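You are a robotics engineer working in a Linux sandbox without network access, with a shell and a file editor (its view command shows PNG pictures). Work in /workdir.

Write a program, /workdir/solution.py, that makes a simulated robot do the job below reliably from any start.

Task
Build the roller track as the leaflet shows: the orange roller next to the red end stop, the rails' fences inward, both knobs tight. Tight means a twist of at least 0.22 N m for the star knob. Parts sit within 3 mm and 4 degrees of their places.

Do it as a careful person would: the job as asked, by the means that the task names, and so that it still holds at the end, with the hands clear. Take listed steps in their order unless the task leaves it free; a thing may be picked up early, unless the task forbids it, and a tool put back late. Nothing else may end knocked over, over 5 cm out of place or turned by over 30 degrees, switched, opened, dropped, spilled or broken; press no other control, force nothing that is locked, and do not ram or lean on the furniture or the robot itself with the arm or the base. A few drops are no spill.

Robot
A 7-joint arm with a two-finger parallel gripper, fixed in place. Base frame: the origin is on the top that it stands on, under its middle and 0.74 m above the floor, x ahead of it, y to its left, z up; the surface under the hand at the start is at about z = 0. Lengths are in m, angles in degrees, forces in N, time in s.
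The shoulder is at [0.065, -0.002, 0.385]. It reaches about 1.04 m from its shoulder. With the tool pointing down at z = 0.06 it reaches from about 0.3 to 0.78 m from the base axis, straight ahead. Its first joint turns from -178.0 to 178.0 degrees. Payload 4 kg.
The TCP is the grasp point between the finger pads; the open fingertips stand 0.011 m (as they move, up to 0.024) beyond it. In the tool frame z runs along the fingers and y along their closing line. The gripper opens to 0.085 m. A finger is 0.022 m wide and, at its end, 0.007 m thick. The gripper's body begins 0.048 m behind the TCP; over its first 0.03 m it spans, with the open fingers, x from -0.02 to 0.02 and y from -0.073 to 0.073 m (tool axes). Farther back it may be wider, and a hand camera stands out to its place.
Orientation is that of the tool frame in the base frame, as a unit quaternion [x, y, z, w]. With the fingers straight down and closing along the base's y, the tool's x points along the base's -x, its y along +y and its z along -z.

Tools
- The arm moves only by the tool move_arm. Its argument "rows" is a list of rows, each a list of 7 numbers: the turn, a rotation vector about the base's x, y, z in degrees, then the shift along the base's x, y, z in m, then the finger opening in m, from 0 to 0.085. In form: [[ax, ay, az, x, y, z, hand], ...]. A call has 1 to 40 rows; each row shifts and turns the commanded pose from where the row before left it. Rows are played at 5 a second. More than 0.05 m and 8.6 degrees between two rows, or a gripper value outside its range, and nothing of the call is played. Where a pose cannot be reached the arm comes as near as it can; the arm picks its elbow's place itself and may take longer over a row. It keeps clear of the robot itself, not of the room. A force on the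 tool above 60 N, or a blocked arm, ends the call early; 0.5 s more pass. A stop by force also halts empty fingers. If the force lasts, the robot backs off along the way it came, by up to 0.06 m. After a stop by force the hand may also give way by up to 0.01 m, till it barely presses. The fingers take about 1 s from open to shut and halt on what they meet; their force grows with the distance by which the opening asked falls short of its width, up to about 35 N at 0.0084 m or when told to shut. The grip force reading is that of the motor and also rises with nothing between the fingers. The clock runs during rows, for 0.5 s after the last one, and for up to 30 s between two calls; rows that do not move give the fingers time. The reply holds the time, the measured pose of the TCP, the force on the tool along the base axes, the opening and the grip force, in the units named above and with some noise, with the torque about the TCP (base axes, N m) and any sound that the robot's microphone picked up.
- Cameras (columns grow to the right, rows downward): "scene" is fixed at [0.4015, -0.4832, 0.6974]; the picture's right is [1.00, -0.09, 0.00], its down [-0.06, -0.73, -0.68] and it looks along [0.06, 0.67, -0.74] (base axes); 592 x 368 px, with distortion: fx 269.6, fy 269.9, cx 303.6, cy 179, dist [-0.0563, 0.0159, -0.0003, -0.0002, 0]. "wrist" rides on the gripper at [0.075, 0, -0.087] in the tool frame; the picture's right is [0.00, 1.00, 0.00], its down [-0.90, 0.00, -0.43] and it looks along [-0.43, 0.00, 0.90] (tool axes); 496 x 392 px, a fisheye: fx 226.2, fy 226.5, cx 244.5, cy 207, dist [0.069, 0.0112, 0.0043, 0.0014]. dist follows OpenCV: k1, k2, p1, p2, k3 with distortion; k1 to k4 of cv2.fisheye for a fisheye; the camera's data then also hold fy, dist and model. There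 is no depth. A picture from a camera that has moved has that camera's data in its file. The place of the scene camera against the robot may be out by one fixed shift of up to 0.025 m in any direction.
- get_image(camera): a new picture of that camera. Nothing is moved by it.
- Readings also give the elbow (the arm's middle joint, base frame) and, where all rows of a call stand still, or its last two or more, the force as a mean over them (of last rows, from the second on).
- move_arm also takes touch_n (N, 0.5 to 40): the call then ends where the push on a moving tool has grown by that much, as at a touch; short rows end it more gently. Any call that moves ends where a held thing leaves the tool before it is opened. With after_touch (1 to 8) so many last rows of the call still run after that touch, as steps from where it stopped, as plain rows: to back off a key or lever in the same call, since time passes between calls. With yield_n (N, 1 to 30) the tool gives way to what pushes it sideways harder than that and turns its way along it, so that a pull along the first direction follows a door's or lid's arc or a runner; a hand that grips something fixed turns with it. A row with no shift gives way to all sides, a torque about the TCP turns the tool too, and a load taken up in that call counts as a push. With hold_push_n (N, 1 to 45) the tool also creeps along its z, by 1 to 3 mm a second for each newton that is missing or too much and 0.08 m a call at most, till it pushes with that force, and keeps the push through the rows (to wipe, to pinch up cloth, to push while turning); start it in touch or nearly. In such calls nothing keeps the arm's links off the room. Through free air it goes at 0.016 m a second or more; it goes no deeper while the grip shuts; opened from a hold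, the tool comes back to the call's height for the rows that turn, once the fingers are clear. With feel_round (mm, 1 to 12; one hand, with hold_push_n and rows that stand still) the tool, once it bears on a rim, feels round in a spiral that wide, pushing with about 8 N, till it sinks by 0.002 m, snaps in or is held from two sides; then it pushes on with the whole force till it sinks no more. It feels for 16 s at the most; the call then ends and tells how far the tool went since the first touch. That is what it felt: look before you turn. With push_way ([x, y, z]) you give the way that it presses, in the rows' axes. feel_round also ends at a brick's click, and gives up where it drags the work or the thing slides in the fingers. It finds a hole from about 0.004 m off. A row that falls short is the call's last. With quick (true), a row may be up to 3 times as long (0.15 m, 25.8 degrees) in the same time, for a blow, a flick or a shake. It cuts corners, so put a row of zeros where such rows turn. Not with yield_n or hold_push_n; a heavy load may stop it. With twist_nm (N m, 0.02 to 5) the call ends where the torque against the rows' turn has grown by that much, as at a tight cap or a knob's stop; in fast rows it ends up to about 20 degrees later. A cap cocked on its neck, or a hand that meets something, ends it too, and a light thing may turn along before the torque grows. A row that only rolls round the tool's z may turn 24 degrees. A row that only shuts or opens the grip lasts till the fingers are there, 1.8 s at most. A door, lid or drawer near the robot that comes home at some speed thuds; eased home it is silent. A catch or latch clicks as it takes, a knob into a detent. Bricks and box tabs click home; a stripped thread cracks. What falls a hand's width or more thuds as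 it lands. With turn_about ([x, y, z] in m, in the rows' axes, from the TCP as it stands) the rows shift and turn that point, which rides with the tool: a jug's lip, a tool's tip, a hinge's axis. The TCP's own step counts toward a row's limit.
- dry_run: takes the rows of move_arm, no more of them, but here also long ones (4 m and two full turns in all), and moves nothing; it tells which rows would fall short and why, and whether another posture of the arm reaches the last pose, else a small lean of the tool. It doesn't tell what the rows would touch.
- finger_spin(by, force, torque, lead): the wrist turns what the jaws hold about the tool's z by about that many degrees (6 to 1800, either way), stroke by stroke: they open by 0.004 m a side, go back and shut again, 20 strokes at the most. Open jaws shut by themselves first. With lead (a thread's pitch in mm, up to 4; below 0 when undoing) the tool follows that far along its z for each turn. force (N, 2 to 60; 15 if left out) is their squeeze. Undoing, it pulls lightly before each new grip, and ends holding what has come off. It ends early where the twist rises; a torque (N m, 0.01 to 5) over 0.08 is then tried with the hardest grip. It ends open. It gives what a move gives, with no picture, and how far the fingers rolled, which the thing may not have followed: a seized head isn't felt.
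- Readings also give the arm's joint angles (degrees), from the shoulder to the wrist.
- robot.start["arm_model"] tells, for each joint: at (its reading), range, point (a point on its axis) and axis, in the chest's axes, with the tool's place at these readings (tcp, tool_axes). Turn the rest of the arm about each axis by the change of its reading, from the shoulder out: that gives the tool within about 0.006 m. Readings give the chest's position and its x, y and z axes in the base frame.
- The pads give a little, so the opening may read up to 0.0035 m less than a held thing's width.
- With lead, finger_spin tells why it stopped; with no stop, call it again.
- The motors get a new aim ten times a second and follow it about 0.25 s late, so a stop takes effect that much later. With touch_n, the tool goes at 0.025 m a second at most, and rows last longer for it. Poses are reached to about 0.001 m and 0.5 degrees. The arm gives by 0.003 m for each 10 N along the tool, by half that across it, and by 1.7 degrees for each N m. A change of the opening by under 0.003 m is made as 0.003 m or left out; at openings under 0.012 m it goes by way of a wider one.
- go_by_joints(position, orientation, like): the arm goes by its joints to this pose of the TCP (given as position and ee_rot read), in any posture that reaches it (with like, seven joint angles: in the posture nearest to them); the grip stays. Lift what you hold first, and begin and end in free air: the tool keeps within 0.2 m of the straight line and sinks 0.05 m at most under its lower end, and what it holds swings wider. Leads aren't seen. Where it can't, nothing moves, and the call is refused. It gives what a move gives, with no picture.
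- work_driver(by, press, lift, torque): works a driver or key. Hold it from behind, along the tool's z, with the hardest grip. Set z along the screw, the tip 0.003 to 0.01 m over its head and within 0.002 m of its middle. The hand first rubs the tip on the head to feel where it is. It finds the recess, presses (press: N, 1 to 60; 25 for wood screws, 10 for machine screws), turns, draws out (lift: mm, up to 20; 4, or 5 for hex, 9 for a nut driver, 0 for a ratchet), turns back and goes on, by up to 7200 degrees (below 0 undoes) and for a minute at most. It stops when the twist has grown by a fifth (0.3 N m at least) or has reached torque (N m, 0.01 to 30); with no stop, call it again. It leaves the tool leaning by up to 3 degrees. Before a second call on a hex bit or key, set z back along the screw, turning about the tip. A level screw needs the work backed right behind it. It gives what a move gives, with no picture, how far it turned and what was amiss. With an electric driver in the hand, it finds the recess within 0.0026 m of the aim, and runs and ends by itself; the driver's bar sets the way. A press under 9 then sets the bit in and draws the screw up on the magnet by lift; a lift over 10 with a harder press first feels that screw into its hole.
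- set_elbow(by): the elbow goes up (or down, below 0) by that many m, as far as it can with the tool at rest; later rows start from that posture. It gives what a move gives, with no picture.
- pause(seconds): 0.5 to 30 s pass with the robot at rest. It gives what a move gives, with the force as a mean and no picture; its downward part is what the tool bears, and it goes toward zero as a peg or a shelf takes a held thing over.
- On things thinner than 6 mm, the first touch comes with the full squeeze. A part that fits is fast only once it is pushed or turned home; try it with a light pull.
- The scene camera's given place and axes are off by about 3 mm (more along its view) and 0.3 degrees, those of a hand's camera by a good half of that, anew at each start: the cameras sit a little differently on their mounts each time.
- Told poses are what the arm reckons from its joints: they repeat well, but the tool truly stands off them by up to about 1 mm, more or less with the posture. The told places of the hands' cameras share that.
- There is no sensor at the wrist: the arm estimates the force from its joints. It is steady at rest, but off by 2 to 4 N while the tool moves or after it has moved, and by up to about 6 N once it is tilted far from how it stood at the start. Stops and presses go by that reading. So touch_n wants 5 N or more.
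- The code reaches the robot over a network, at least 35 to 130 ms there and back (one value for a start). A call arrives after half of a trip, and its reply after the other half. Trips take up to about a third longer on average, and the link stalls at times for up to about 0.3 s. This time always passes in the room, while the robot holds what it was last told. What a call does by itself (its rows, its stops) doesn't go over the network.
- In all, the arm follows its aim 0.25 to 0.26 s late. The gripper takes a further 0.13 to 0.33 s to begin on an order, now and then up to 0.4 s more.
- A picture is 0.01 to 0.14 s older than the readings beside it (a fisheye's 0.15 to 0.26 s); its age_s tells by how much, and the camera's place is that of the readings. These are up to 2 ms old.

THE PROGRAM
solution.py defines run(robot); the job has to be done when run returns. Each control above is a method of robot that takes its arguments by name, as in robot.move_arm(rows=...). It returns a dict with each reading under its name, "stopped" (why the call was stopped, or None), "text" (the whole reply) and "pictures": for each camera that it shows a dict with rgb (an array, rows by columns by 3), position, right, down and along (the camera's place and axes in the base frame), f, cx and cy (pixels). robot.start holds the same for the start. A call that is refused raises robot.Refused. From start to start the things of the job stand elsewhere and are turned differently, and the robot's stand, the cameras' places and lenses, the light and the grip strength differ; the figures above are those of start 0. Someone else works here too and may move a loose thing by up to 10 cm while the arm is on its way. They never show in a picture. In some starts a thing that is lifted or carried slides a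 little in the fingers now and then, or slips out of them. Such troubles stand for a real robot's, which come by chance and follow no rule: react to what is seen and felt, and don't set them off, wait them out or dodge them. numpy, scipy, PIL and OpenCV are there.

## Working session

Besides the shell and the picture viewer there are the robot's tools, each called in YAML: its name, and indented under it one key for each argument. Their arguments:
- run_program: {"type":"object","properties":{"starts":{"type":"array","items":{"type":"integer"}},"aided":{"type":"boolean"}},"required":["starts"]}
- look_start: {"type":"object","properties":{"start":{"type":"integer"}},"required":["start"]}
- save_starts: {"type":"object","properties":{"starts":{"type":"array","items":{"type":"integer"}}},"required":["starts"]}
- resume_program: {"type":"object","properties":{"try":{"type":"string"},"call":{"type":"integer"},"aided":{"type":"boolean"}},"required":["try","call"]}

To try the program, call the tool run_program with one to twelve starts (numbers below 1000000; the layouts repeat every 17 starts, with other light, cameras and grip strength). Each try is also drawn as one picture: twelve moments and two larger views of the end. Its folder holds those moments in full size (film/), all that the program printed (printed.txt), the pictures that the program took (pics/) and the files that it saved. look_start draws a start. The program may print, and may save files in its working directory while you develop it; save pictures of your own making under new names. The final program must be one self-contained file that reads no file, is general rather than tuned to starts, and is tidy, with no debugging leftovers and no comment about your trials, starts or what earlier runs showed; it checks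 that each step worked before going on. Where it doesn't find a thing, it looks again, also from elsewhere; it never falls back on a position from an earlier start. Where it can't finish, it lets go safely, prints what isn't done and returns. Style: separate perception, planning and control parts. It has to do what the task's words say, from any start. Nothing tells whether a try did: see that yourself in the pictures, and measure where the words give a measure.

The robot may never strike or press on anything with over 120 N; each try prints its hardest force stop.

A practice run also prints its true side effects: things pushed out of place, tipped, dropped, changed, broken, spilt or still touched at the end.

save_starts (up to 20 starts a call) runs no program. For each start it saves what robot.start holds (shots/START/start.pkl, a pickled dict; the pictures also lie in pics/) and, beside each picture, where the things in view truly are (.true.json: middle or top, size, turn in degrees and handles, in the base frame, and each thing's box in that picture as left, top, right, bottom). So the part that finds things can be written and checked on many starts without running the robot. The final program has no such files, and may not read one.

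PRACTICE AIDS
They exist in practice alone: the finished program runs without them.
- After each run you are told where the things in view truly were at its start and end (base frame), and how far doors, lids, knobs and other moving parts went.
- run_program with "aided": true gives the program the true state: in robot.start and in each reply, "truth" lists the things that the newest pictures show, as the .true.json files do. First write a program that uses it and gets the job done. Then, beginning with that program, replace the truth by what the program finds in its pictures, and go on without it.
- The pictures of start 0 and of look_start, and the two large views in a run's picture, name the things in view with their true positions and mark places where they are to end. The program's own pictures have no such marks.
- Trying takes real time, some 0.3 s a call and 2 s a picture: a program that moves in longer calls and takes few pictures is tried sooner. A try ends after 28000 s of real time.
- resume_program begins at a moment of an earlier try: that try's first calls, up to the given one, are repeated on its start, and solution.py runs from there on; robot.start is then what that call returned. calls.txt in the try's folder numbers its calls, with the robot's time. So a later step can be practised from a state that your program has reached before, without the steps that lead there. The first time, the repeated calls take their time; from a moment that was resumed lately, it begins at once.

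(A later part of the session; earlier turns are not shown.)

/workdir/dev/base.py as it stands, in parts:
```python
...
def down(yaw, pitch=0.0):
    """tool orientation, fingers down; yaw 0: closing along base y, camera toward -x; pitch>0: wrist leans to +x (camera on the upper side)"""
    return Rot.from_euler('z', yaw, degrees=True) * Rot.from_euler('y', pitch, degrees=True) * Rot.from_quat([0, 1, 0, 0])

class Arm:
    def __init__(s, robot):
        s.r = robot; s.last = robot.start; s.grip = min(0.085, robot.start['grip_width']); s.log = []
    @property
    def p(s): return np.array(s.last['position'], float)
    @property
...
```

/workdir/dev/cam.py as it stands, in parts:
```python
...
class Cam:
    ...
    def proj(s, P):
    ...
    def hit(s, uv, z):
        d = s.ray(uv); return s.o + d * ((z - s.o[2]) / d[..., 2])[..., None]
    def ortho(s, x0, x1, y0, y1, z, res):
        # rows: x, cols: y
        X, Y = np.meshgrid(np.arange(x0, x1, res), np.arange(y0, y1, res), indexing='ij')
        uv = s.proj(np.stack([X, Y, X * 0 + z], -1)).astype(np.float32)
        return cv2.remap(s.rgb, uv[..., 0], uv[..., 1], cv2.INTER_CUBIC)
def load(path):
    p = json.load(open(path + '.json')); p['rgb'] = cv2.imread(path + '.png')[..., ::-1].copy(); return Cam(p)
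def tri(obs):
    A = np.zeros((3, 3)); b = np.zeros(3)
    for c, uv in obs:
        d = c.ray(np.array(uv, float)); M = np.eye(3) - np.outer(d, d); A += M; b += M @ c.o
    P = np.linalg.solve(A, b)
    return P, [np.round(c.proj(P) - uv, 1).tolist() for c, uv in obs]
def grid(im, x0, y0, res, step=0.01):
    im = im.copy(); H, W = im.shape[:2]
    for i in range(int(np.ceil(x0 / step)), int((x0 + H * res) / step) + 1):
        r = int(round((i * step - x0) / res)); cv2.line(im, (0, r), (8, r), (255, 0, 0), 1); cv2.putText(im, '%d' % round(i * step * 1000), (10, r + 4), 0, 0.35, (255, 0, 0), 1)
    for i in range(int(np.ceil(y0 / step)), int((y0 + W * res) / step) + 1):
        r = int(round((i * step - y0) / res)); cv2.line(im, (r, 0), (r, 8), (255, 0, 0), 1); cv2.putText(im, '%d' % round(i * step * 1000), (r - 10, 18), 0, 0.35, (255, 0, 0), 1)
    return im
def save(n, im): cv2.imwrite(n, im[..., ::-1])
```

```bash
cd /workdir; cat > dev/t4.py <<'EOF'
import sys; sys.path.insert(0,'dev')
from cam import *
def S(i,c): return Cam(pickle.load(open(f'shots/{i}/start.pkl','rb'))['pictures'][c])
ims=[]
for i,c in ((3,'wrist'),(4,'wrist'),(14,'wrist'),(10,'scene')):
    ims.append(grid(S(i,c).ortho(-0.2,0.25,-0.2,0.25,0.1,0.001),-0.2,-0.2,0.001,0.05))
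save('m1.png',np.hstack(ims))
for i in range(17):
    out=[]
    for c in ('wrist','scene'):
        k=S(i,c); X,Y=np.meshgrid(np.arange(0.15,0.5,0.01),np.arange(-0.3,0.7,0.01)); uv=k.proj(np.stack([X,Y,X*0],-1)).reshape(-1,2).astype(int)
        ok=(uv>=0).all(1)&(uv[:,0]<k.rgb.shape[1])&(uv[:,1]<k.rgb.shape[0]); p=k.rgb[uv[ok,1],uv[ok,0]].astype(float)
        s=(p[:,0]-p[:,2])/(p[:,0]+1); w=p[(s>0.07)&(s<0.45)&(p[:,0]>90)]
        m=np.median(w,0); y=p[(s>0.5)&(p[:,1]>0.75*p[:,0])&(p[:,0]>90)]; n=p[(s<0.07)&(p[:,1]>130)]
        out.append(f'{m} {np.round(m/m[1],2)} y {np.median(y,0) if len(y) else 0} n {np.median(n,0)}')
    print(i,' | '.join(out))
EOF
python3 dev/t4.py
```

```text
0 [230. 207. 173.] [1.11 1.   0.84] y [228. 192.  60.] n [220. 221. 220.] | [177. 158. 130.] [1.12 1.   0.82] y [189.  162.5  72. ] n [185. 182. 179.]
1 [236. 215. 190.] [1.1  1.   0.88] y [215.5 174.5  56.5] n [232. 227. 224.] | [179. 165. 141.] [1.08 1.   0.85] y [161. 129.  43.] n [194. 197. 198.]
2 [206. 193. 161.] [1.07 1.   0.83] y [194. 168.  50.] n [214. 219. 213.] | [200. 180. 147.] [1.11 1.   0.82] y [202. 172.  58.] n [209. 209. 204.]
3 [205. 190. 176.] [1.08 1.   0.93] y [179.  144.   39.5] n [197. 195. 202.] | [189. 171. 148.] [1.11 1.   0.87] y [167. 134.  60.] n [194.5 196.  205.5]
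4 [232. 209. 182.] [1.11 1.   0.87] y [219.  183.5  61. ] n [223. 220. 224.] | [194. 177. 148.] [1.1  1.   0.84] y [184.  157.5  51. ] n [204. 207. 205.]
5 [216. 206. 181.] [1.05 1.   0.88] y [200. 175.  57.] n [218.  222.  221.5] | [216. 202. 170.] [1.07 1.   0.84] y [183. 150.  52.] n [210. 214. 212.]
6 [222. 198. 156.] [1.12 1.   0.79] y [253. 225. 111.] n [254. 253. 253.] | [163. 145. 115.] [1.12 1.   0.79] y 0 n [219. 217. 214.]
7 [191. 172. 146.] [1.11 1.   0.85] y [181. 151.  52.] n [198. 196. 192.] | [169. 152. 129.] [1.11 1.   0.85] y [178.  150.5  77. ] n [190. 194. 199.]
8 [197. 177. 148.] [1.11 1.   0.84] y [209.5 178.   70.5] n [244.5 244.  244. ] | [154. 140. 118.] [1.1  1.   0.84] y [153.5 130.   45. ] n [165. 171. 176.]
9 [197. 181. 152.] [1.09 1.   0.84] y [192.  161.   56.5] n [186. 185. 183.] | [205. 183. 146.] [1.12 1.   0.8 ] y [172. 137.  63.] n [226.5 224.  218.5]
10 [228. 209. 182.] [1.09 1.   0.87] y [211. 172.  54.] n [211.  212.5 215. ] | [197. 186. 157.] [1.06 1.   0.84] y [177. 146.  37.] n [179. 183. 183.]
11 [221. 201. 174.] [1.1  1.   0.87] y [223.5 196.5  92. ] n [243. 240. 237.] | [209. 189. 162.] [1.11 1.   0.86] y [203. 174.  59.] n [208.  207.5 208. ]
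12 [208. 194. 166.] [1.07 1.   0.86] y [195.5 169.   61. ] n [214. 215. 209.] | [194. 170. 134.] [1.14 1.   0.79] y [211. 175.  70.] n [232.  227.5 220. ]
13 [194. 174. 150.] [1.11 1.   0.86] y [187. 157.  53.] n [192.5 188.5 189.5] | [214. 192. 166.] [1.11 1.   0.86] y [199.  167.5  78.5] n [232. 226. 227.]
14 [219. 203. 176.] [1.08 1.   0.87] y [217. 190.  64.] n [202. 203. 202.] | [170. 159. 131.] [1.07 1.   0.82] y [168.  147.5  44.5] n [195. 201. 199.]
15 [189. 168. 141.] [1.12 1.   0.84] y 0 n [183. 180. 178.] | [160. 138. 110.] [1.16 1.   0.8 ] y 0 n [177. 174. 173.]
16 [221. 209. 182.] [1.06 1.   0.87] y [198. 169.  53.] n [216. 223. 225.] | [176. 163. 129.] [1.08 1.   0.79] y [148. 119.  38.] n [181. 185. 172.]
```

View /workdir/m1.png

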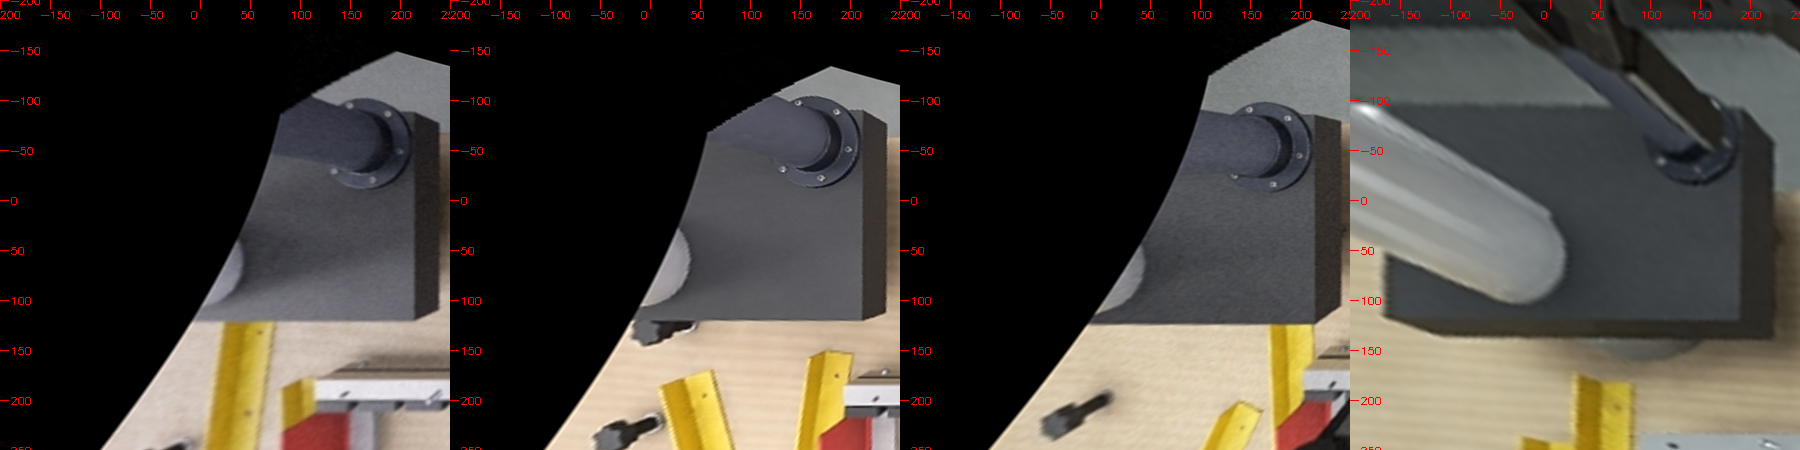

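```bash
cd /workdir; cat > dev/t5.py <<'EOF'
import sys; sys.path.insert(0,'dev')
from cam import *
L=pickle.load(open('runs/003_start0/log.pkl','rb'))
C={n:Cam(list(r['pictures'].values())[0]) for n,l,r in L}
def S(i,c): return Cam(pickle.load(open(f'shots/{i}/start.pkl','rb'))['pictures'][c])
def face(c,o,a,b,na,nb,res):
    A,B=np.meshgrid(np.arange(nb)*res,np.arange(na)*res,indexing='ij')
    P=np.array(o)+B[...,None]*np.array(a)+A[...,None]*np.array(b)
    uv=c.proj(P).astype(np.float32); return cv2.remap(c.rgb,uv[...,0],uv[...,1],cv2.INTER_CUBIC)
def gam(i): return (255*(i/255.)**0.55).astype(np.uint8)
res=0.0006
ims=[grid(gam(face(C[n],[0.42-0.15,-0.24,0.35+0.25],[1,0,0],[0,0,-1],500,500,res)),-0.25,-0.15,res,0.02) for n in ('hand1','hand2','hand3','hand4')]
a=np.hstack(ims)
b=np.hstack([grid(S(i,'scene').ortho(-0.2,0.3,-0.25,0.25,0.1,0.001),-0.2,-0.25,0.001,0.05) for i in (0,3,12)]+[grid(face(C['base'],[0.12,-0.25,0.3],[0,1,0],[0,0,-1],500,500,0.001),-0.3,-0.25,0.001,0.05)])
save('m1.png',np.vstack([a,b]))
# leaflet corners
P='runs/002_start0/pics/%03d_wrist'
c={i:load(P%i) for i in (3,5,8,10)}
def m(i,x,y):
    x%=992;y%=784
    return (c[i],(495-((x+.5)/2-.5),391-((y+.5)/2-.5)))
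print(tri([m(5,1195,441),m(8,303,1259),m(10,1118,1240),m(3,256,266)]))
print(tri([m(5,1702,424),m(8,818,1228),m(10,1617,1231)]))
s=S(0,'scene')
for uv in ((354,64),(398,133),(337,202),(313,120),(388,200),(340,204)): 
    print(uv, s.hit(np.array(uv,float),0.265).round(3), s.hit(np.array(uv,float),0.0).round(3))
EOF
python3 dev/t5.py
```

```text
(array([0.53137553, 0.44856972, 0.00769399]), [[-0.3, -1.3], [0.4, 1.0], [0.4, -0.6], [-0.3, 0.8]])
(array([0.55732842, 0.02779756, 0.00698168]), [[-0.3, -1.0], [0.0, 0.9], [0.3, 0.1]])
(354, 64) [0.702 0.542 0.265] [0.886 1.17  0.   ]
(398, 133) [0.713 0.063 0.265] [0.903 0.397 0.   ]
(337, 202) [ 0.498 -0.157  0.265] [0.558 0.043 0.   ]
(313, 120) [0.482 0.133 0.265] [0.531 0.511 0.   ]
(388, 200) [ 0.609 -0.163  0.265] [0.735 0.033 0.   ]
(340, 204) [ 0.504 -0.162  0.265] [0.566 0.034 0.   ]
```

View /workdir/m1.png

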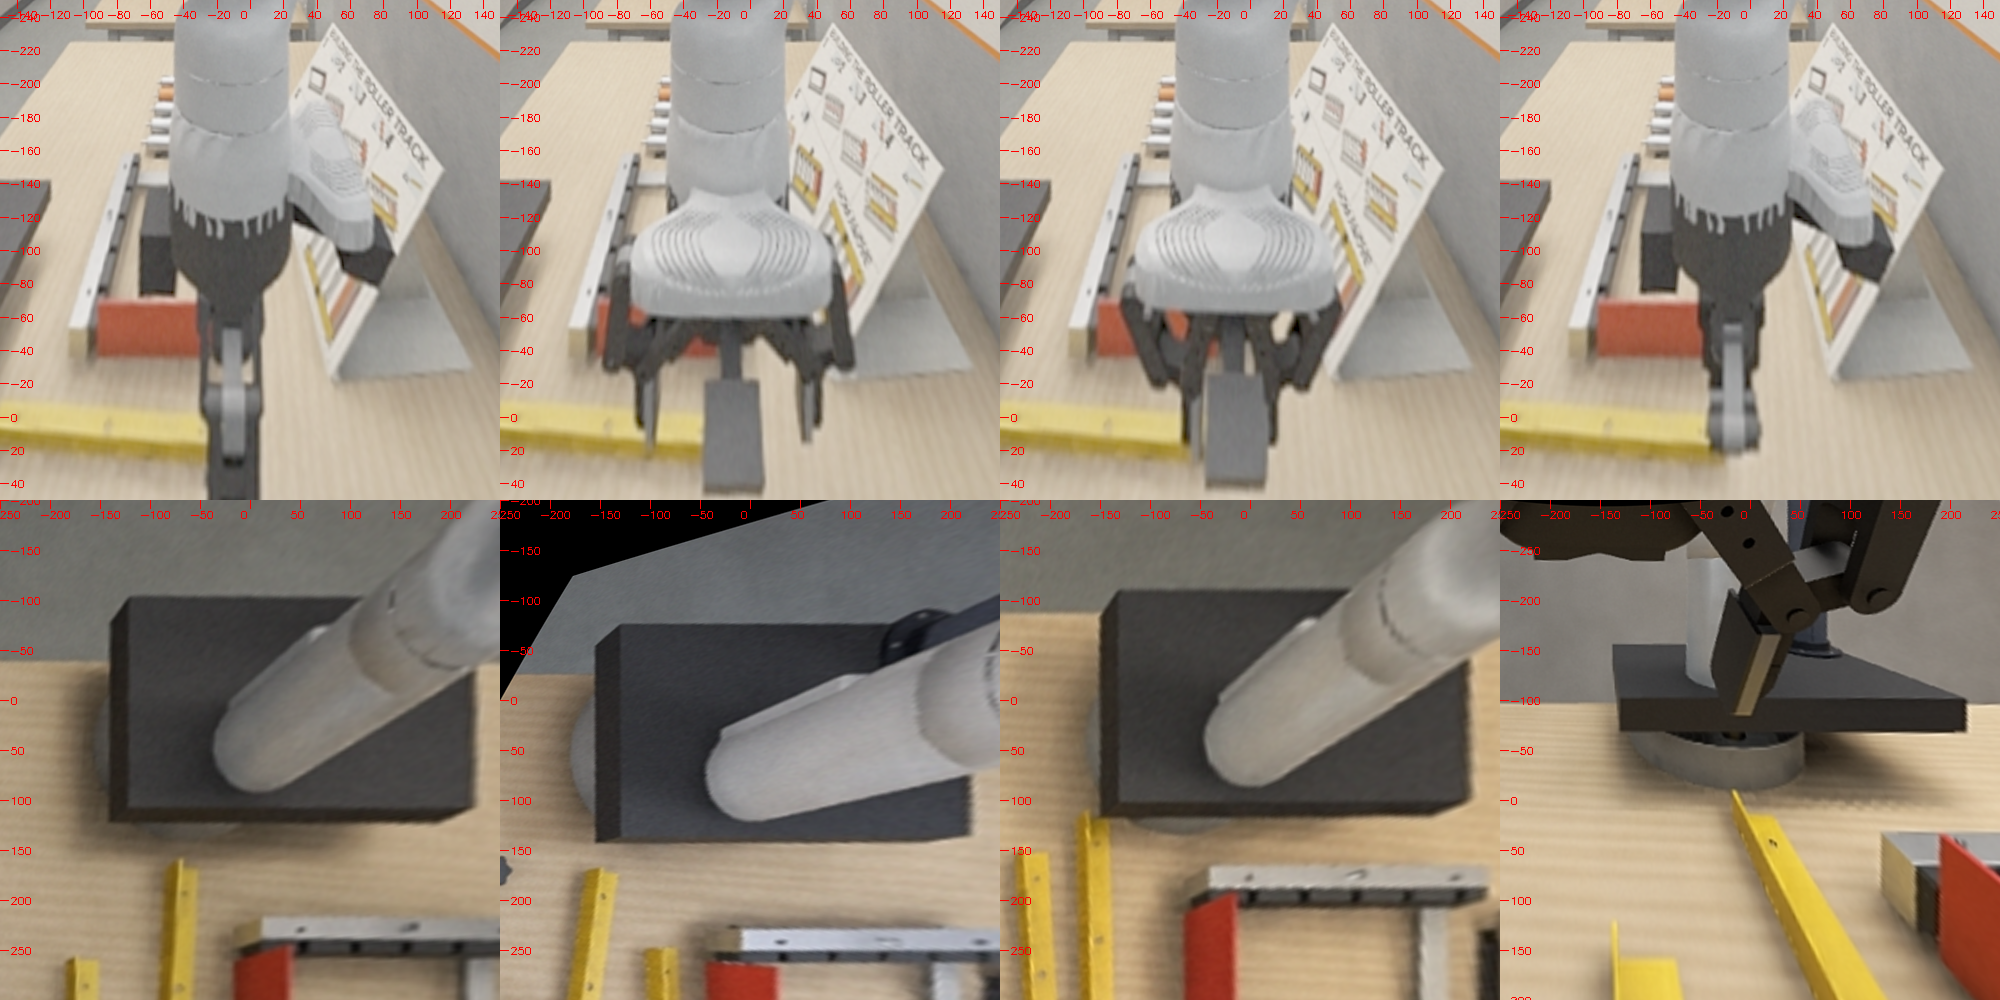

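```bash
mkdir -p /workdir/src; cd /workdir; cat > src/1_models.py <<'EOF'
"""Builds the roller track: rollers into the frame, rails onto their pins, knobs screwed tight.

Parts of this file: models, perception, planning, control, and the job that ties them together.
Lengths are in m and angles in degrees; a pose is a 4 x 4 matrix.
"""
import copy
import itertools
from collections import namedtuple
from functools import lru_cache

import cv2
import numpy as np
from scipy import ndimage
from scipy.spatial.transform import Rotation

# ======================================================================================
# Models: poses, solids, and the shapes of the parts and of the hand
# ======================================================================================

UP = np.array([0.0, 0.0, 1.0])


def pose(x=0.0, y=0.0, z=0.0, yaw=0.0, pitch=0.0, roll=0.0):
    """A pose that is turned by yaw about z, then by roll about its x, then by pitch about its y."""
    result = np.eye(4)
    result[:3, :3] = Rotation.from_euler("ZXY", [yaw, roll, pitch], degrees=True).as_matrix()
    result[:3, 3] = x, y, z
    return result


def inverse(place):
    result = np.eye(4)
    result[:3, :3] = place[:3, :3].T
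    result[:3, 3] = -place[:3, :3].T @ place[:3, 3]
    return result


def transform(place, points):
    return np.asarray(points) @ place[:3, :3].T + place[:3, 3]


def shifted(place, shift):
    result = place.copy()
    result[:3, 3] += shift
    return result


def nudged(place, step):
    """The pose after a shift and a turn (a rotation vector), both in its own axes."""
    change = np.eye(4)
    change[:3, :3] = Rotation.from_rotvec(step[3:], degrees=True).as_matrix()
    change[:3, 3] = step[:3]
    return place @ change


def offset(start, end):
    """The step for which nudged(start, step) is end."""
    change = inverse(start) @ end
    return np.r_[change[:3, 3], Rotation.from_matrix(change[:3, :3]).as_rotvec(degrees=True)]


def heading(place):
    return np.degrees(np.arctan2(place[1, 0], place[0, 0]))


def wrap(angle, period=360.0):
    return (angle + period / 2) % period - period / 2


def unit(vectors):
    return vectors / (np.linalg.norm(vectors, axis=-1, keepdims=True) + 1e-12)


def spread(half, spacing):
    """The middles of the even steps, none longer than spacing, from -half to half."""
    count = max(1, int(np.ceil(2 * half / spacing - 0.05)))
    return (2 * np.arange(count) + 1 - count) * half / count


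class Box:
    """A block. traced tells which of its edges perception follows: "all", "top" or None."""

    def __init__(self, x, y, z, material, side=None, traced=None, place=None):
        low, high = np.sort([x, y, z], axis=1).T
        self.half = (high - low) / 2
        self.place = (np.eye(4) if place is None else place) @ pose(*(low + high) / 2)
        self.material, self.side, self.traced = material, side or material, traced

    def hit(self, eye, rays):
        """How far each ray goes till it enters (inf: it misses), and whether it enters by the top."""
        rays = np.where(np.abs(rays) < 1e-9, 1e-9, rays)
        near = (-np.sign(rays) * self.half - eye) / rays
        far = (np.sign(rays) * self.half - eye) / rays
        enter = near.max(axis=1)
        depth = np.where((enter <= far.min(axis=1)) & (enter > 0), enter, np.inf)
        return depth, (near[:, 2] == enter) & (rays[:, 2] < 0)

    def distance(self, points):
        excess = np.abs(points) - self.half
        return np.linalg.norm(np.maximum(excess, 0), axis=-1) + np.minimum(excess.max(axis=-1), 0)

    def edges(self, eye, spacing):
        """Points on the traced edges, and the edges' directions there."""
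        points, directions = [], []
        for axis, first, second in itertools.product(range(3), (-1, 1), (-1, 1)):
            corner = np.insert([first, second], axis, 0) * self.half
            if self.traced == "all" or corner[2] > 0:
                direction = np.eye(3)[axis]
                points.append(corner + np.outer(spread(self.half[axis], spacing), direction))
                directions.append(np.tile(direction, (len(points[-1]), 1)))
        return np.vstack(points), np.vstack(directions)

    def shell(self, spacing):
        """Points all over the surface."""
        grid = np.meshgrid(*[np.linspace(-h, h, int(np.ceil(2 * h / spacing)) + 1) for h in self.half])
        points = np.stack(grid, axis=-1).reshape(-1, 3)
        return points[(np.abs(points) > self.half - 1e-9).any(axis=1)]


class Rod:
    """A cylinder along the z of its place."""

    def __init__(self, radius, z, material, traced=None, place=None):
        self.radius, self.half = radius, abs(z[1] - z[0]) / 2
        self.place = (np.eye(4) if place is None else place) @ pose(z=(z[0] + z[1]) / 2)
        self.material, self.side, self.traced = material, material, traced

    def rim(self, angles):
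        return self.radius * np.stack([np.cos(angles), np.sin(angles), 0 * angles], axis=-1)

    def crossing(self, eye, rays):
        """Where each ray enters and leaves the cylinder, and whether it enters by an end."""
        along = np.where(np.abs(rays[:, 2]) < 1e-9, 1e-9, rays[:, 2])
        near, far = (-np.sign(along) * self.half - eye[2]) / along, (np.sign(along) * self.half - eye[2]) / along
        square = (rays[:, :2] ** 2).sum(axis=1) + 1e-12
        middle = -(rays[:, :2] @ eye[:2]) / square
        chord = middle ** 2 - (eye[:2] @ eye[:2] - self.radius ** 2) / square
        root = np.sqrt(np.maximum(chord, 0))
        enter, leave = np.maximum(near, middle - root), np.minimum(far, middle + root)
        return np.where((chord > 0) & (enter <= leave) & (enter > 0), enter, np.inf), leave, near == enter

    def hit(self, eye, rays):
        enter, _, by_end = self.crossing(eye, rays)
        return enter, by_end

    def distance(self, points):
        excess = np.stack([np.hypot(points[..., 0], points[..., 1]) - self.radius,
                           np.abs(points[..., 2]) - self.half], axis=-1)
        return np.linalg.norm(np.maximum(excess, 0), axis=-1) + np.minimum(excess.max(axis=-1), 0)

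    def grazed(self, eye):
        """The angles round the rim at which sight lines graze the mantle."""
        away = np.hypot(eye[0], eye[1])
        if away <= self.radius:
            return np.zeros(0)
        return np.arctan2(eye[1], eye[0]) + np.array([-1, 1]) * np.arccos(self.radius / away)

    def edges(self, eye, spacing):
        count = max(12, int(4 * np.pi * self.radius / spacing))
        angles = np.linspace(0, 2 * np.pi, count, endpoint=False)
        rim, tangent = self.rim(angles), unit(self.rim(angles + 1e-3) - self.rim(angles - 1e-3))
        points, directions = [rim + self.half * UP], [tangent]
        if self.traced == "all":
            lines = (self.rim(self.grazed(eye))[:, None] + np.outer(spread(self.half, spacing), UP)).reshape(-1, 3)
            points += [rim - self.half * UP, lines]
            directions += [tangent, np.tile(UP, (len(lines), 1))]
        return np.vstack(points), np.vstack(directions)

    def shell(self, spacing):
        angles = np.linspace(0, 2 * np.pi, max(6, int(2 * np.pi * self.radius / spacing)), endpoint=False)
        levels = np.linspace(-self.half, self.half, int(np.ceil(2 * self.half / spacing)) + 1)
        return (self.rim(angles)[:, None] + np.outer(levels, UP)).reshape(-1, 3)


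class Star(Rod):
    """The knob's head: a prism with six lobes, one of them along x."""

    def reach(self, angles):
        return self.radius - KNOB_NOTCH * (0.5 - 0.5 * np.cos(6 * angles)) ** KNOB_POINTEDNESS

    def rim(self, angles):
        return self.reach(angles)[..., None] * np.stack([np.cos(angles), np.sin(angles), 0 * angles], axis=-1)

    def hit(self, eye, rays):
        enter, leave, by_end = self.crossing(eye, rays)
        near = np.isfinite(enter)
        depths = enter[near, None] + (leave - enter)[near, None] * np.linspace(0, 1, 16)
        x, y = (eye[i] + depths * rays[near, i, None] for i in (0, 1))
        enter[near] = np.where(np.hypot(x, y) <= self.reach(np.arctan2(y, x)), depths, np.inf).min(axis=1)
        return enter, by_end

    def grazed(self, eye):
        angles = np.radians(np.arange(360.0))
        rim = self.rim(angles)
        facing = np.cross(self.rim(angles + 1e-3) - rim, eye - rim)[:, 2] > 0
        return angles[facing != np.roll(facing, 1)]


class Body:
    """A rigid thing: its kind, its solids and its pose in the base frame."""

    def __init__(self, kind, solids, spacing=0.004):
        self.kind, self.solids, self.spacing, self.pose = kind, solids, spacing, np.eye(4)

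    def at(self, place):
        moved = copy.copy(self)
        moved.pose = place
        return moved

    @property
    def position(self):
        return self.pose[:3, 3]

    def distance(self, points):
        """How far each point is from the body (below 0: inside)."""
        local = transform(inverse(self.pose), points)
        return np.min([solid.distance(transform(inverse(solid.place), local)) for solid in self.solids], axis=0)

    def edges(self, eye):
        """Points on the traced edges as seen from eye, and the edges' directions, in the body's frame."""
        points, directions = [], []
        for solid in self.solids:
            if solid.traced:
                on_edge, along = solid.edges(transform(inverse(self.pose @ solid.place), eye), self.spacing)
                points.append(transform(solid.place, on_edge))
                directions.append(along @ solid.place[:3, :3].T)
        return np.vstack(points), np.vstack(directions)

    def shell(self, spacing):
        """Points all over the surface, in the body's frame."""
        return np.vstack([transform(solid.place, solid.shell(spacing)) for solid in self.solids])


# The frame's origin is on the bench under its middle; its x points to the red end stop.
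BEAM_TOP = 0.046
SLOTS = (-0.120, -0.064, -0.008, 0.048, 0.104)
AXLE_HEIGHT = 0.038
STUD_LINE = 0.102
STUD_TOP = 0.0625
PIN_SPAN = 0.110

# A roller's origin is its middle, and its x is its axis.
ROLLER_RADIUS = 0.015

# A rail's origin is on its underside at the middle hole; its x runs along it, and its fence is on the -y side.
RAIL_PLATE = 0.003
FENCE_LINE = -0.0205
FENCE_TOP = 0.025

# A knob's origin is in the middle of its underside.
KNOB_HEIGHT = 0.039
KNOB_HEAD = 0.013
KNOB_RADIUS = 0.0185
KNOB_NOTCH = 0.004
KNOB_POINTEDNESS = 0.75
KNOB_WIDTH = 0.0325
THREAD_PITCH = 0.00125
THREAD_LENGTH = 0.0075

FRAME_DIMS = dict(end=0.150, inner=0.093, outer=0.117, strip_in=0.080, strip_out=0.092, strip_end=0.149, strip_top=0.046,
                  mouth=0.006, bar_in=0.112, bar_out=0.140, bar_top=0.020, stop_in=0.140, stop_out=0.145, stop_half=0.077,
                  stop_top=0.078, pin_top=0.053)


def make_frame(d=FRAME_DIMS):
    solids = [Box((d["stop_in"], d["stop_out"]), (-d["stop_half"], d["stop_half"]), (0.02, d["stop_top"]), "red", traced="all")]
    borders = [-d["strip_end"]] + [slot + sign * d["mouth"] for slot in SLOTS for sign in (-1, 1)] + [d["strip_end"]]
    for sign in (-1, 1):
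        strip = (sign * d["strip_in"], sign * d["strip_out"])
        solids += [Box((-d["end"], d["end"]), (sign * d["inner"], sign * d["outer"]), (0, BEAM_TOP), "bright", "wood", "top"),
                   Box((sign * d["bar_in"], sign * d["bar_out"]), (-0.093, 0.093), (0, d["bar_top"]), "bright", "wood", "top"),
                   Box((-d["strip_end"], d["strip_end"]), (sign * 0.080, sign * 0.093), (0.018, 0.034), "black"),
                   Rod(0.004, (BEAM_TOP, STUD_TOP), "steel", place=pose(y=sign * STUD_LINE))]
        solids += [Box(borders[i:i + 2], strip, (0.034, d["strip_top"]), "dark", "black", "top") for i in range(0, 12, 2)]
        solids += [Rod(0.0025, (BEAM_TOP, d["pin_top"]), "steel", place=pose(x, sign * STUD_LINE)) for x in (-PIN_SPAN, PIN_SPAN)]
    return Body("frame", solids, 0.005)


ROLLER_DIMS = dict(tube=0.075, cap=0.078, cap_radius=0.0147, radius=ROLLER_RADIUS, axle=0.091)


def make_roller(material, d=ROLLER_DIMS):
    along = pose(pitch=90)
    solids = [Rod(d["radius"], (-d["tube"], d["tube"]), material, "all", along)]
    for sign in (-1, 1):
        solids += [Rod(d["cap_radius"], (sign * d["tube"], sign * d["cap"]), "dark", "all", along),
                   Rod(0.004, (sign * d["cap"], sign * d["axle"]), "steel", None, along)]
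    return Body(material + " roller", solids)


RAIL_DIMS = dict(end=0.140, back=-0.022, face=-0.019, lip=0.016, top=FENCE_TOP, big=0.00475, small=0.00325, span=PIN_SPAN)


def make_rail(d=RAIL_DIMS):
    solids = [Box((-d["end"], d["end"]), (d["back"], d["lip"]), (0, RAIL_PLATE), "yellow", traced="all"),
              Box((-d["end"], d["end"]), (d["back"], d["face"]), (0, d["top"]), "yellow", traced="all")]
    solids += [Rod(radius, (0, RAIL_PLATE + 1e-5), "hole", "top", pose(x))
               for x, radius in ((-d["span"], d["small"]), (0, d["big"]), (d["span"], d["small"]))]
    return Body("rail", solids)


KNOB_DIMS = dict(radius=KNOB_RADIUS, top=KNOB_HEIGHT, under=KNOB_HEIGHT - KNOB_HEAD, neck=0.008, washer=0.011, washer_top=0.002)


def make_knob(d=KNOB_DIMS):
    return Body("knob", [Star(d["radius"], (d["under"], d["top"]), "dark", "all"),
                         Rod(d["neck"], (d["washer_top"], d["under"]), "dark", "all"),
                         Rod(d["washer"], (0, d["washer_top"]), "steel", "all")], 0.003)


def make_leaflet():
    """Its origin is under the middle of the board's lower edge, and the board leans back toward x."""
    board = Box((0, 0.004), (-0.21, 0.21), (0, 0.297), "bright", traced="all", place=pose(z=0.007, pitch=30))
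    return Body("leaflet", [board, Box((0.02, 0.19), (-0.2, 0.2), (0, 0.005), "wood")], 0.01)


def make_stand():
    """The robot's own stand and lowest links."""
    return Body("stand", [Box((-0.09, 0.12), (-0.13, 0.215), (0.067, 0.1), "dark"),
                          Rod(0.1, (0, 0.067), "dark"),
                          Rod(0.05, (0.1, 0.44), "bright", place=pose(0.06)),
                          Rod(0.03, (0.1, 1.0), "dark", place=pose(-0.06, 0.17))])


def fingertip(opening):
    """How far the fingertips stand beyond the TCP; they swing on links 0.0575 long."""
    return np.sqrt(0.0575 ** 2 - (opening / 2 - 0.0057) ** 2) - 0.033


def link(start, end, half_width, half_thickness):
    """A bar of the hand between two points given as (y, z) in the tool frame."""
    dy, dz = np.subtract(end, start)
    return Box((-half_width, half_width), (-half_thickness, half_thickness),
               (-0.7 * half_thickness, np.hypot(dy, dz) + 0.7 * half_thickness), "hand",
               place=pose(0, *start, roll=np.degrees(np.arctan2(-dy, dz))))


@lru_cache(maxsize=64)
def make_hand(opening):
    """The gripper with its cameras and the wrist, in the tool frame."""
    pad, tip = opening / 2, fingertip(opening)
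    solids = [Box((-0.02, 0.02), (-0.038, 0.038), (-0.078, -0.052), "hand"),
              Rod(0.038, (-0.15, -0.075), "hand"),
              Rod(0.045, (-0.33, -0.15), "hand"),
              Box((-0.015, 0.015), (-0.015, 0.015), (-0.032, -0.001), "hand", place=pose(0.075, 0, -0.087, pitch=-25.5)),
              Box((0.03, 0.085), (-0.047, 0.047), (-0.19, -0.13), "hand"),
              Box((-0.058, -0.035), (-0.022, 0.022), (-0.135, -0.085), "hand")]
    for sign in (-1, 1):
        knuckle, elbow = (sign * (pad + 0.0075), tip - 0.0445), (sign * (pad + 0.0255), tip - 0.051)
        solids += [Box((-0.011, 0.011), (sign * pad, sign * (pad + 0.007)), (tip - 0.0375, tip), "hand"),
                   link((sign * (pad + 0.007), tip - 0.019), (sign * (pad + 0.013), tip - 0.044), 0.008, 0.005),
                   link(knuckle, elbow, 0.008, 0.0065),
                   link(knuckle, (sign * 0.0132, -0.0775), 0.0195, 0.006),
                   link(elbow, (sign * (0.055 + 0.17 * pad), -0.065 - 0.5 * pad), 0.0135, 0.006)]
    return Body("hand", solids)


FINGER_DIMS = dict(front=0.011, back=-0.011, pad=0.0, thick=0.007, tip=0.0)


def make_fingers(opening, d=FINGER_DIMS):
    """The two finger pads alone, for finding where the hand camera truly sits."""
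    pad, tip = opening / 2 + d["pad"], fingertip(opening) + d["tip"]
    return Body("fingers", [Box((d["back"], d["front"]), (sign * pad, sign * (pad + d["thick"])), (tip - 0.0375, tip), "dark", traced="all")
                            for sign in (-1, 1)], 0.0015)


FRAME, RAIL, KNOB, LEAFLET, STAND = make_frame(), make_rail(), make_knob(), make_leaflet(), make_stand()
STEEL_ROLLER, ORANGE_ROLLER = make_roller("steel"), make_roller("orange")
EOF
cat > src/2_perception.py <<'EOF'


# ======================================================================================
# Perception: pictures, fitting a model's edges to them, and searching the bench
# ======================================================================================

WOOD = np.array([0.86, 0.78, 0.66])

# Three cues, each a mix of red, green and blue: lightness, warmth and redness. Bare wood has neither of the last two.
LIGHT, WARM, RED = range(3)
CUE_MIX = np.array([[0.3, 0.5, 0.2], [0.5, 0.5, -1.24], [1.0, -1.1, 0.0]])

# The materials by rank, each with its rough colour and the cue that tells it from those further down.
MATERIALS = {
    "hand": ((0.15, 0.15, 0.15), LIGHT),
    "yellow": ((0.85, 0.72, 0.24), WARM),
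    "red": ((0.62, 0.17, 0.15), RED),
    "orange": ((0.88, 0.52, 0.22), WARM),
    "black": ((0.17, 0.17, 0.17), LIGHT),
    "dark": ((0.32, 0.32, 0.32), LIGHT),
    "steel": ((0.58, 0.57, 0.56), LIGHT),
    "hole": ((0.45, 0.40, 0.34), LIGHT),
    "bright": ((0.85, 0.85, 0.85), WARM),
    "wood": (WOOD, LIGHT),
}
RANK = {name: rank for rank, name in enumerate(MATERIALS)}
MATERIAL_CUE = np.array([cue for _, cue in MATERIALS.values()])
MATERIAL_LEVELS = np.array([colour for colour, _ in MATERIALS.values()]) @ CUE_MIX.T

Fit = namedtuple("Fit", "body support seen")


def cast(bodies, eye, rays):
    """The depth and the material that each ray meets first; wood where it meets no body."""
    depth, material = np.full(len(rays), np.inf), np.full(len(rays), RANK["wood"])
    for body in bodies:
        for solid in body.solids:
            place = body.pose @ solid.place
            enter, by_top = solid.hit(transform(inverse(place), eye), rays @ place[:3, :3])
            nearer = enter < depth
            depth[nearer] = enter[nearer]
            material[nearer] = np.where(by_top[nearer], RANK[solid.material], RANK[solid.side])
    return depth, material


class View:
    """A picture of the hand's fisheye camera, with its colours balanced on the bench's wood."""

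    FIELD = 1.12  # radians from the axis, up to which the picture is used

    def __init__(self, picture, tool, opening, mount_error):
        self.tool, self.opening = tool, opening
        self.eye = np.asarray(picture["position"]) + tool[:3, :3] @ mount_error
        self.axes = Rotation.from_matrix([picture["right"], picture["down"], picture["along"]]).as_matrix()
        self.focal = np.array([picture["f"], picture.get("fy", picture["f"])])
        self.centre = np.array([picture["cx"], picture["cy"]])
        self.lens = np.r_[np.asarray(picture["dist"])[3::-1], 1.0]
        self.size = np.array(picture["rgb"].shape[1::-1])
        self.hand = make_hand(round(opening, 3)).at(tool)
        self.colours = self.balance(picture["rgb"].astype(np.float32))
        self.cues = (self.colours @ CUE_MIX.T).astype(np.float32)

    @staticmethod
    def balance(rgb):
        pixels = rgb[::3, ::3].reshape(-1, 3)
        saturation = 1 - pixels[:, 2] / (pixels[:, 0] + 1)
        woody = pixels[(saturation > 0.1) & (saturation < 0.42) & (pixels[:, 1] > 90) & (pixels[:, 0] >= pixels[:, 1])]
        return rgb * (WOOD / np.median(woody, axis=0) if len(woody) > 200 else 1 / 255)

    def project(self, points):
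        """The pixels of points in the base frame, and whether each is inside the picture."""
        local = (points - self.eye) @ self.axes.T
        angle = np.arctan2(np.hypot(local[..., 0], local[..., 1]), local[..., 2])
        pixels = self.centre + self.focal * unit(local[..., :2]) * (angle * np.polyval(self.lens, angle ** 2))[..., None]
        return pixels, (angle < self.FIELD) & ((pixels > 3) & (pixels < self.size - 4)).all(axis=-1)

    def rays(self, pixels):
        flat = (pixels - self.centre) / self.focal
        angle = bent = np.linalg.norm(flat, axis=-1, keepdims=True)
        for _ in range(12):
            angle = bent / np.polyval(self.lens, angle ** 2)
        return np.concatenate([unit(flat) * np.sin(angle), np.cos(angle)], axis=-1) @ self.axes

    def sample(self, image, pixels):
        x, y = pixels[..., 0].astype(np.float32), pixels[..., 1].astype(np.float32)
        return cv2.remap(image, x, y, cv2.INTER_LINEAR, borderMode=cv2.BORDER_REPLICATE)


class Probes:
    """Short lines across a body's visible edges in one view, and how much the picture steps along each."""

    STEP = 0.5

    def __init__(self, view, body, others, reach):
        local, directions = body.edges(view.eye)
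        points, directions = transform(body.pose, local), directions @ body.pose[:3, :3].T
        pixels, inside = view.project(points)
        along = view.project(points + 1e-4 * directions)[0] - pixels
        across = unit(along[:, ::-1] * [1, -1])
        distance = np.linalg.norm(points - view.eye, axis=1)
        inside &= np.linalg.norm(along, axis=1) > 0.25e-4 * view.focal[0] / distance

        bodies = [body] + list(others) + ([] if body.kind == "fingers" else [view.hand])
        flanks = [pixels + side * across for side in (0.9, -0.9, 3.5, -3.5)]
        depth, material = (found.reshape(4, -1) for found in cast(bodies, view.eye, view.rays(np.vstack(flanks))))
        cue = MATERIAL_CUE[material[:2].min(axis=0)]
        contrast = MATERIAL_LEVELS[material[0], cue] - MATERIAL_LEVELS[material[1], cue]
        exposed = cast(bodies, view.eye, unit(points - view.eye))[0] > distance - 0.0006
        keep = inside & exposed & (np.abs(contrast) > 0.1) & (material != RANK["hand"]).all(axis=0)

        self.index, self.local, self.pixels, self.across = np.flatnonzero(keep), local[keep], pixels[keep], across[keep]
        self.shifts = np.arange(-reach, reach + 0.1, self.STEP)
        self.steps = self.read(view, cue[keep], contrast[keep])
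        self.levers = np.stack([((view.project(transform(nudged(body.pose, step), self.local))[0] - self.pixels)
                                 * self.across).sum(axis=1) / step.sum()
                                for step in np.diag([1e-5] * 3 + [1e-3] * 3)], axis=1)

    def read(self, view, cue, contrast):
        """The step in each probe's cue over two pixels, as a share of the contrast that is expected there."""
        if not len(cue):
            return np.zeros((0, len(self.shifts)))
        shifts = np.arange(self.shifts[0] - 1, self.shifts[-1] + 1.1, self.STEP)
        line = self.pixels[:, None] + shifts[:, None] * self.across[:, None]
        beside = 0.8 * self.across[:, None, ::-1] * [1, -1]
        levels = sum(view.sample(view.cues, line + side * beside) for side in (-1, 0, 1))[np.arange(len(cue)), :, cue] / 3
        return (levels[:, 4:] - levels[:, :-4]) / contrast[:, None]

    def peaks(self):
        """How far along each probe its edge lies, and whether there is one."""
        steps = self.steps
        crest = (steps[:, 1:-1] >= steps[:, :-2]) & (steps[:, 1:-1] > steps[:, 2:])
        merit = crest * steps[:, 1:-1] * (1 - 0.6 * (self.shifts[1:-1] / self.shifts[-1]) ** 2)
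        best, rows = merit.argmax(axis=1) + 1, np.arange(len(steps))
        before, top, after = (steps[rows, best + i] for i in (-1, 0, 1))
        between = 0.5 * (before - after) / np.minimum(before - 2 * top + after, -1e-6)
        return self.shifts[best] + self.STEP * np.clip(between, -0.5, 0.5), crest[rows, best - 1] & (top > 0.18)


def coarse_step(probes, slack):
    """Tries steps on a grid over the three freest ways to move, and returns the one that lays most edges right."""
    levers, steps = np.vstack([p.levers for p in probes]), np.vstack([p.steps for p in probes])
    some = slice(None, None, 1 + len(levers) // 300)
    levers, steps = levers[some], np.pad(np.clip(steps[some], 0, 0.5), ((0, 0), (1, 1)))
    steps = ndimage.maximum_filter1d(steps, 3, axis=1)
    reach = probes[0].shifts[-1]
    pixels_per_unit = np.percentile(np.abs(levers), 90, axis=0) + 1e-9
    spans = np.minimum(2.5 * slack * pixels_per_unit, reach)
    free = np.argsort(-spans)[:3]
    ranges = [np.linspace(-span, span, 2 * int(span / 1.2) + 1) / scale if way in free and span > 1.2 else [0.0]
              for way, (span, scale) in enumerate(zip(spans, pixels_per_unit))]
    trials = np.stack(np.meshgrid(*ranges), axis=-1).reshape(-1, 6)
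    columns = np.clip(np.rint((trials @ levers.T + reach) / Probes.STEP) + 1, 0, steps.shape[1] - 1).astype(int)
    merit = steps[np.arange(len(levers)), columns].mean(axis=1) - 0.002 * ((trials / slack) ** 2).sum(axis=1)
    return trials[merit.argmax()]


def fit(body, views, others, slack, reach=10):
    """Moves the body, within about slack of its pose, till its edges lie on those in the views.

    slack holds three shifts and three turns in the body's axes; reach is how many pixels off it may be.
    The result's support is the share of the edges in sight that were found, and seen is their number.
    """
    slack, guess = np.asarray(slack, float), body.pose
    support, seen = 0.0, 0
    for stage, stage_reach in enumerate((reach, 3.0, 2.0, 2.0)):
        probes = [Probes(view, body, others, stage_reach) for view in views]
        levers = np.vstack([p.levers for p in probes])
        seen = len(levers)
        if seen < 12:
            return Fit(body, 0.0, seen)
        if stage == 0:
            body = body.at(nudged(body.pose, coarse_step(probes, slack)))
            continue
        misses, found = (np.concatenate(column) for column in zip(*[p.peaks() for p in probes]))
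        step, drift = np.zeros(6), offset(guess, body.pose)
        for _ in range(6):
            weights = found / (1 + ((misses - levers @ step) / (0.25 * stage_reach)) ** 2)
            normal = (levers.T * weights) @ levers + np.diag(slack ** -2.0)
            step = np.linalg.solve(normal, (levers.T * weights) @ misses - drift / slack ** 2)
        body = body.at(nudged(body.pose, step))
        support = np.mean(found & (np.abs(misses - levers @ step) < 0.8))
    return Fit(body, support, seen)
EOF
cat > dev/lib.py <<'EOF'
import glob, pickle, json, sys, time
for _f in sorted(glob.glob('/workdir/src/[1-9]*.py')): exec(compile(open(_f).read(), _f, 'exec'))
np.set_printoptions(precision=2, suppress=True, linewidth=200)
def tool_of(r):
    T = np.eye(4); T[:3,:3] = Rotation.from_quat(r['ee_rot']).as_matrix(); T[:3,3] = r['position']; return T
def mkview(l, r, err=np.zeros(3)):
    v = View(r['pictures']['wrist'], tool_of(l), l['grip_width'], np.asarray(err)); v.rgb = r['pictures']['wrist']['rgb']; return v
def oldlog(run, err=np.zeros(3)):
    return {n: mkview(l, r, err) for n, l, r in pickle.load(open(run + '/log.pkl', 'rb')) if 'wrist' in r['pictures']}
def shot(i, err=np.zeros(3)):
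    d = pickle.load(open(f'/workdir/shots/{i}/start.pkl', 'rb')); return mkview(d, d, err)
def draw(view, bodies, others=(), sc=2, hand=False, im=None):
    if im is None: im = cv2.resize(view.rgb, None, fx=sc, fy=sc, interpolation=cv2.INTER_CUBIC)
    for b in bodies:
        p = Probes(view, b, [o for o in list(bodies) + list(others) if o is not b], 2.0)
        if not len(p.pixels): continue
        m, f = p.peaks()
        for uv, mm, ff in zip(p.pixels, m, f):
            c = (0, 255, 0) if ff and abs(mm) < 0.8 else (255, 0, 255) if ff else (255, 0, 0)
            cv2.circle(im, tuple(np.rint(((uv + .5) * sc - .5) * 16).astype(int).tolist()), 14, c, -1, cv2.LINE_AA, 4)
    if hand:
        X, Y = np.meshgrid(np.arange(496.), np.arange(392.)); d, m = cast([view.hand], view.eye, view.rays(np.stack([X, Y], -1).reshape(-1, 2)))
        mk = cv2.resize(np.isfinite(d).reshape(392, 496).astype(np.uint8), None, fx=sc, fy=sc, interpolation=cv2.INTER_NEAREST)
        im[cv2.morphologyEx(mk, cv2.MORPH_GRADIENT, np.ones((2, 2))) > 0] = (0, 255, 255)
    return im
def sheet(name, ims, cols):
    ims = list(ims)
    while len(ims) % cols: ims.append(ims[0] * 0)
    cv2.imwrite(name, np.vstack([np.hstack(ims[r:r + cols]) for r in range(0, len(ims), cols)])[..., ::-1])
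def mm(o): return np.r_[o[:3] * 1000, o[3:]]
def refine_dims(make, dims, items, free, sigma=0.002, rounds=3, bias=True):
    """items: list of (view, pose, others, slack, extra) ; jointly fits dims and per-item poses"""
    dims = dict(dims); items = [list(i) for i in items]; cur = [i[1] for i in items]
    for _ in range(rounds):
        n = len(free); N = n + 6 * len(items); A = np.zeros((N, N)); b = np.zeros(N)
        for k, (v, T0, others, slack, extra) in enumerate(items):
            body = make(*extra, dims).at(cur[k]); p = Probes(v, body, others, 2.5)
            if len(p.index) < 5: continue
            m, f = p.peaks(); J = np.zeros((len(m), N)); J[:, n + 6 * k:n + 6 * k + 6] = p.levers
            for j, key in enumerate(free):
                d2 = dict(dims); d2[key] += 1e-6; loc = make(*extra, d2).at(cur[k]).edges(v.eye)[0]
                if len(loc) != len(body.edges(v.eye)[0]): continue
                J[:, j] = ((v.project(transform(cur[k], loc[p.index]))[0] - p.pixels) * p.across).sum(1) / 1e-6
            w = f / (1 + (m / 0.7) ** 2); A += (J.T * w) @ J; b += (J.T * w) @ m
            s = slice(n + 6 * k, n + 6 * k + 6); A[s, s] += np.diag(np.array(slack, float) ** -2); b[s] -= offset(T0, cur[k]) / np.array(slack, float) ** 2
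        A[:n, :n] += np.eye(n) / sigma ** 2; A += np.eye(N) * 1e-6
        x = np.linalg.solve(A, b)
        for j, key in enumerate(free): dims[key] += x[j]
        cur = [nudged(c, x[n + 6 * k:n + 6 * k + 6]) for k, c in enumerate(cur)]
    sd = np.sqrt(np.diag(np.linalg.inv(A)))[:n]
    print(' '.join(f'{k}={dims[k]*1000:.2f}({s*1000:.2f})' for k, s in zip(free, sd)))
    return dims, cur
EOF
cat > dev/t6.py <<'EOF'
exec(open('dev/lib.py').read())
V=oldlog('runs/003_start0')
F=FRAME.at(pose(0.33,0.2,0,-90)); items=[]; ims=[]
for n in 'abcdefghijkl':
    t=time.time(); r=fit(F,[V[n]],[],[.003,.003,.002,.3,.3,1]); print(n,mm(offset(F.pose,r.body.pose)),round(r.support,2),r.seen,round(time.time()-t,2))
    items.append((V[n],r.body.pose,[],[.003,.003,.002,.3,.3,1],()))
d,cur=refine_dims(make_frame,FRAME_DIMS,items,[k for k in FRAME_DIMS if k!='pin_top'],rounds=6)
for n,c in zip('abcdefghijkl',cur): print(n,mm(offset(F.pose,c)))
sheet('m1.png',[draw(V['abcdefghijkl'[k]],[make_frame(d).at(cur[k])],hand=True) for k in (1,7)],2)
EOF
python3 dev/t6.py
```

```text
a [ 1.64  2.14  3.74  0.04  0.03 -0.1 ] 0.68 731 0.11
b [ 0.12  0.93  2.75 -0.22 -0.11 -0.08] 0.54 732 0.11
c [-0.6   1.1   1.53 -0.29  0.06 -0.03] 0.54 592 0.12
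d [ 2.42  0.82  1.54 -0.3   0.09  0.03] 0.58 603 0.12
e [-1.38  0.88  1.19 -0.35 -0.31 -0.02] 0.61 634 0.11
f [-1.33  0.51 -0.03 -0.13  0.18 -0.13] 0.52 337 0.12
g [ 3.1   2.6   1.24 -0.06  0.01 -0.06] 0.66 560 0.12
h [ 3.18  2.19  2.35  0.21 -0.05 -0.08] 0.58 544 0.12
i [ 1.86  1.63  2.67  0.52  0.01 -0.09] 0.76 466 0.13
j [ 0.11  2.18  2.11  0.42  0.2  -0.06] 0.6 583 0.12
k [ 3.5   0.7   3.14  0.07  0.14 -0.04] 0.66 451 0.12
l [ 0.66  2.33 -0.21  0.1  -0.09 -0.08] 0.34 451 0.12
end=150.05(0.15) inner=94.02(0.09) outer=117.95(0.11) strip_in=79.91(0.08) strip_out=92.85(0.09) strip_end=148.57(0.17) strip_top=46.95(0.08) mouth=6.41(0.05) bar_in=110.11(0.11) bar_out=139.25(0.14) bar_top=16.72(0.18) stop_in=137.30(0.17) stop_out=149.37(0.31) stop_half=77.38(0.19) stop_top=79.20(0.30)
a [ 0.61  2.19  1.48  0.21  0.1  -0.09]
b [ 0.11  0.61  1.06 -0.06 -0.14 -0.06]
c [ 0.06  0.63  0.75  0.14 -0.11 -0.01]
d [ 0.29  0.21  1.    0.12 -0.08 -0.02]
e [ 0.63  0.49  0.65  0.13 -0.14 -0.01]
f [ 0.49  0.39  0.91  0.12 -0.02 -0.05]
g [ 1.24  2.02  0.18  0.25 -0.01 -0.07]
h [ 1.13  2.15  0.8   0.3   0.07 -0.05]
i [ 0.76  2.27  1.32  0.52  0.04 -0.02]
j [-0.1   2.93  0.72  0.35  0.17 -0.05]
k [-1.86  0.7   1.52  0.05  0.08 -0.04]
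l [-1.71  0.89  1.42 -0.14  0.16 -0.04]
```

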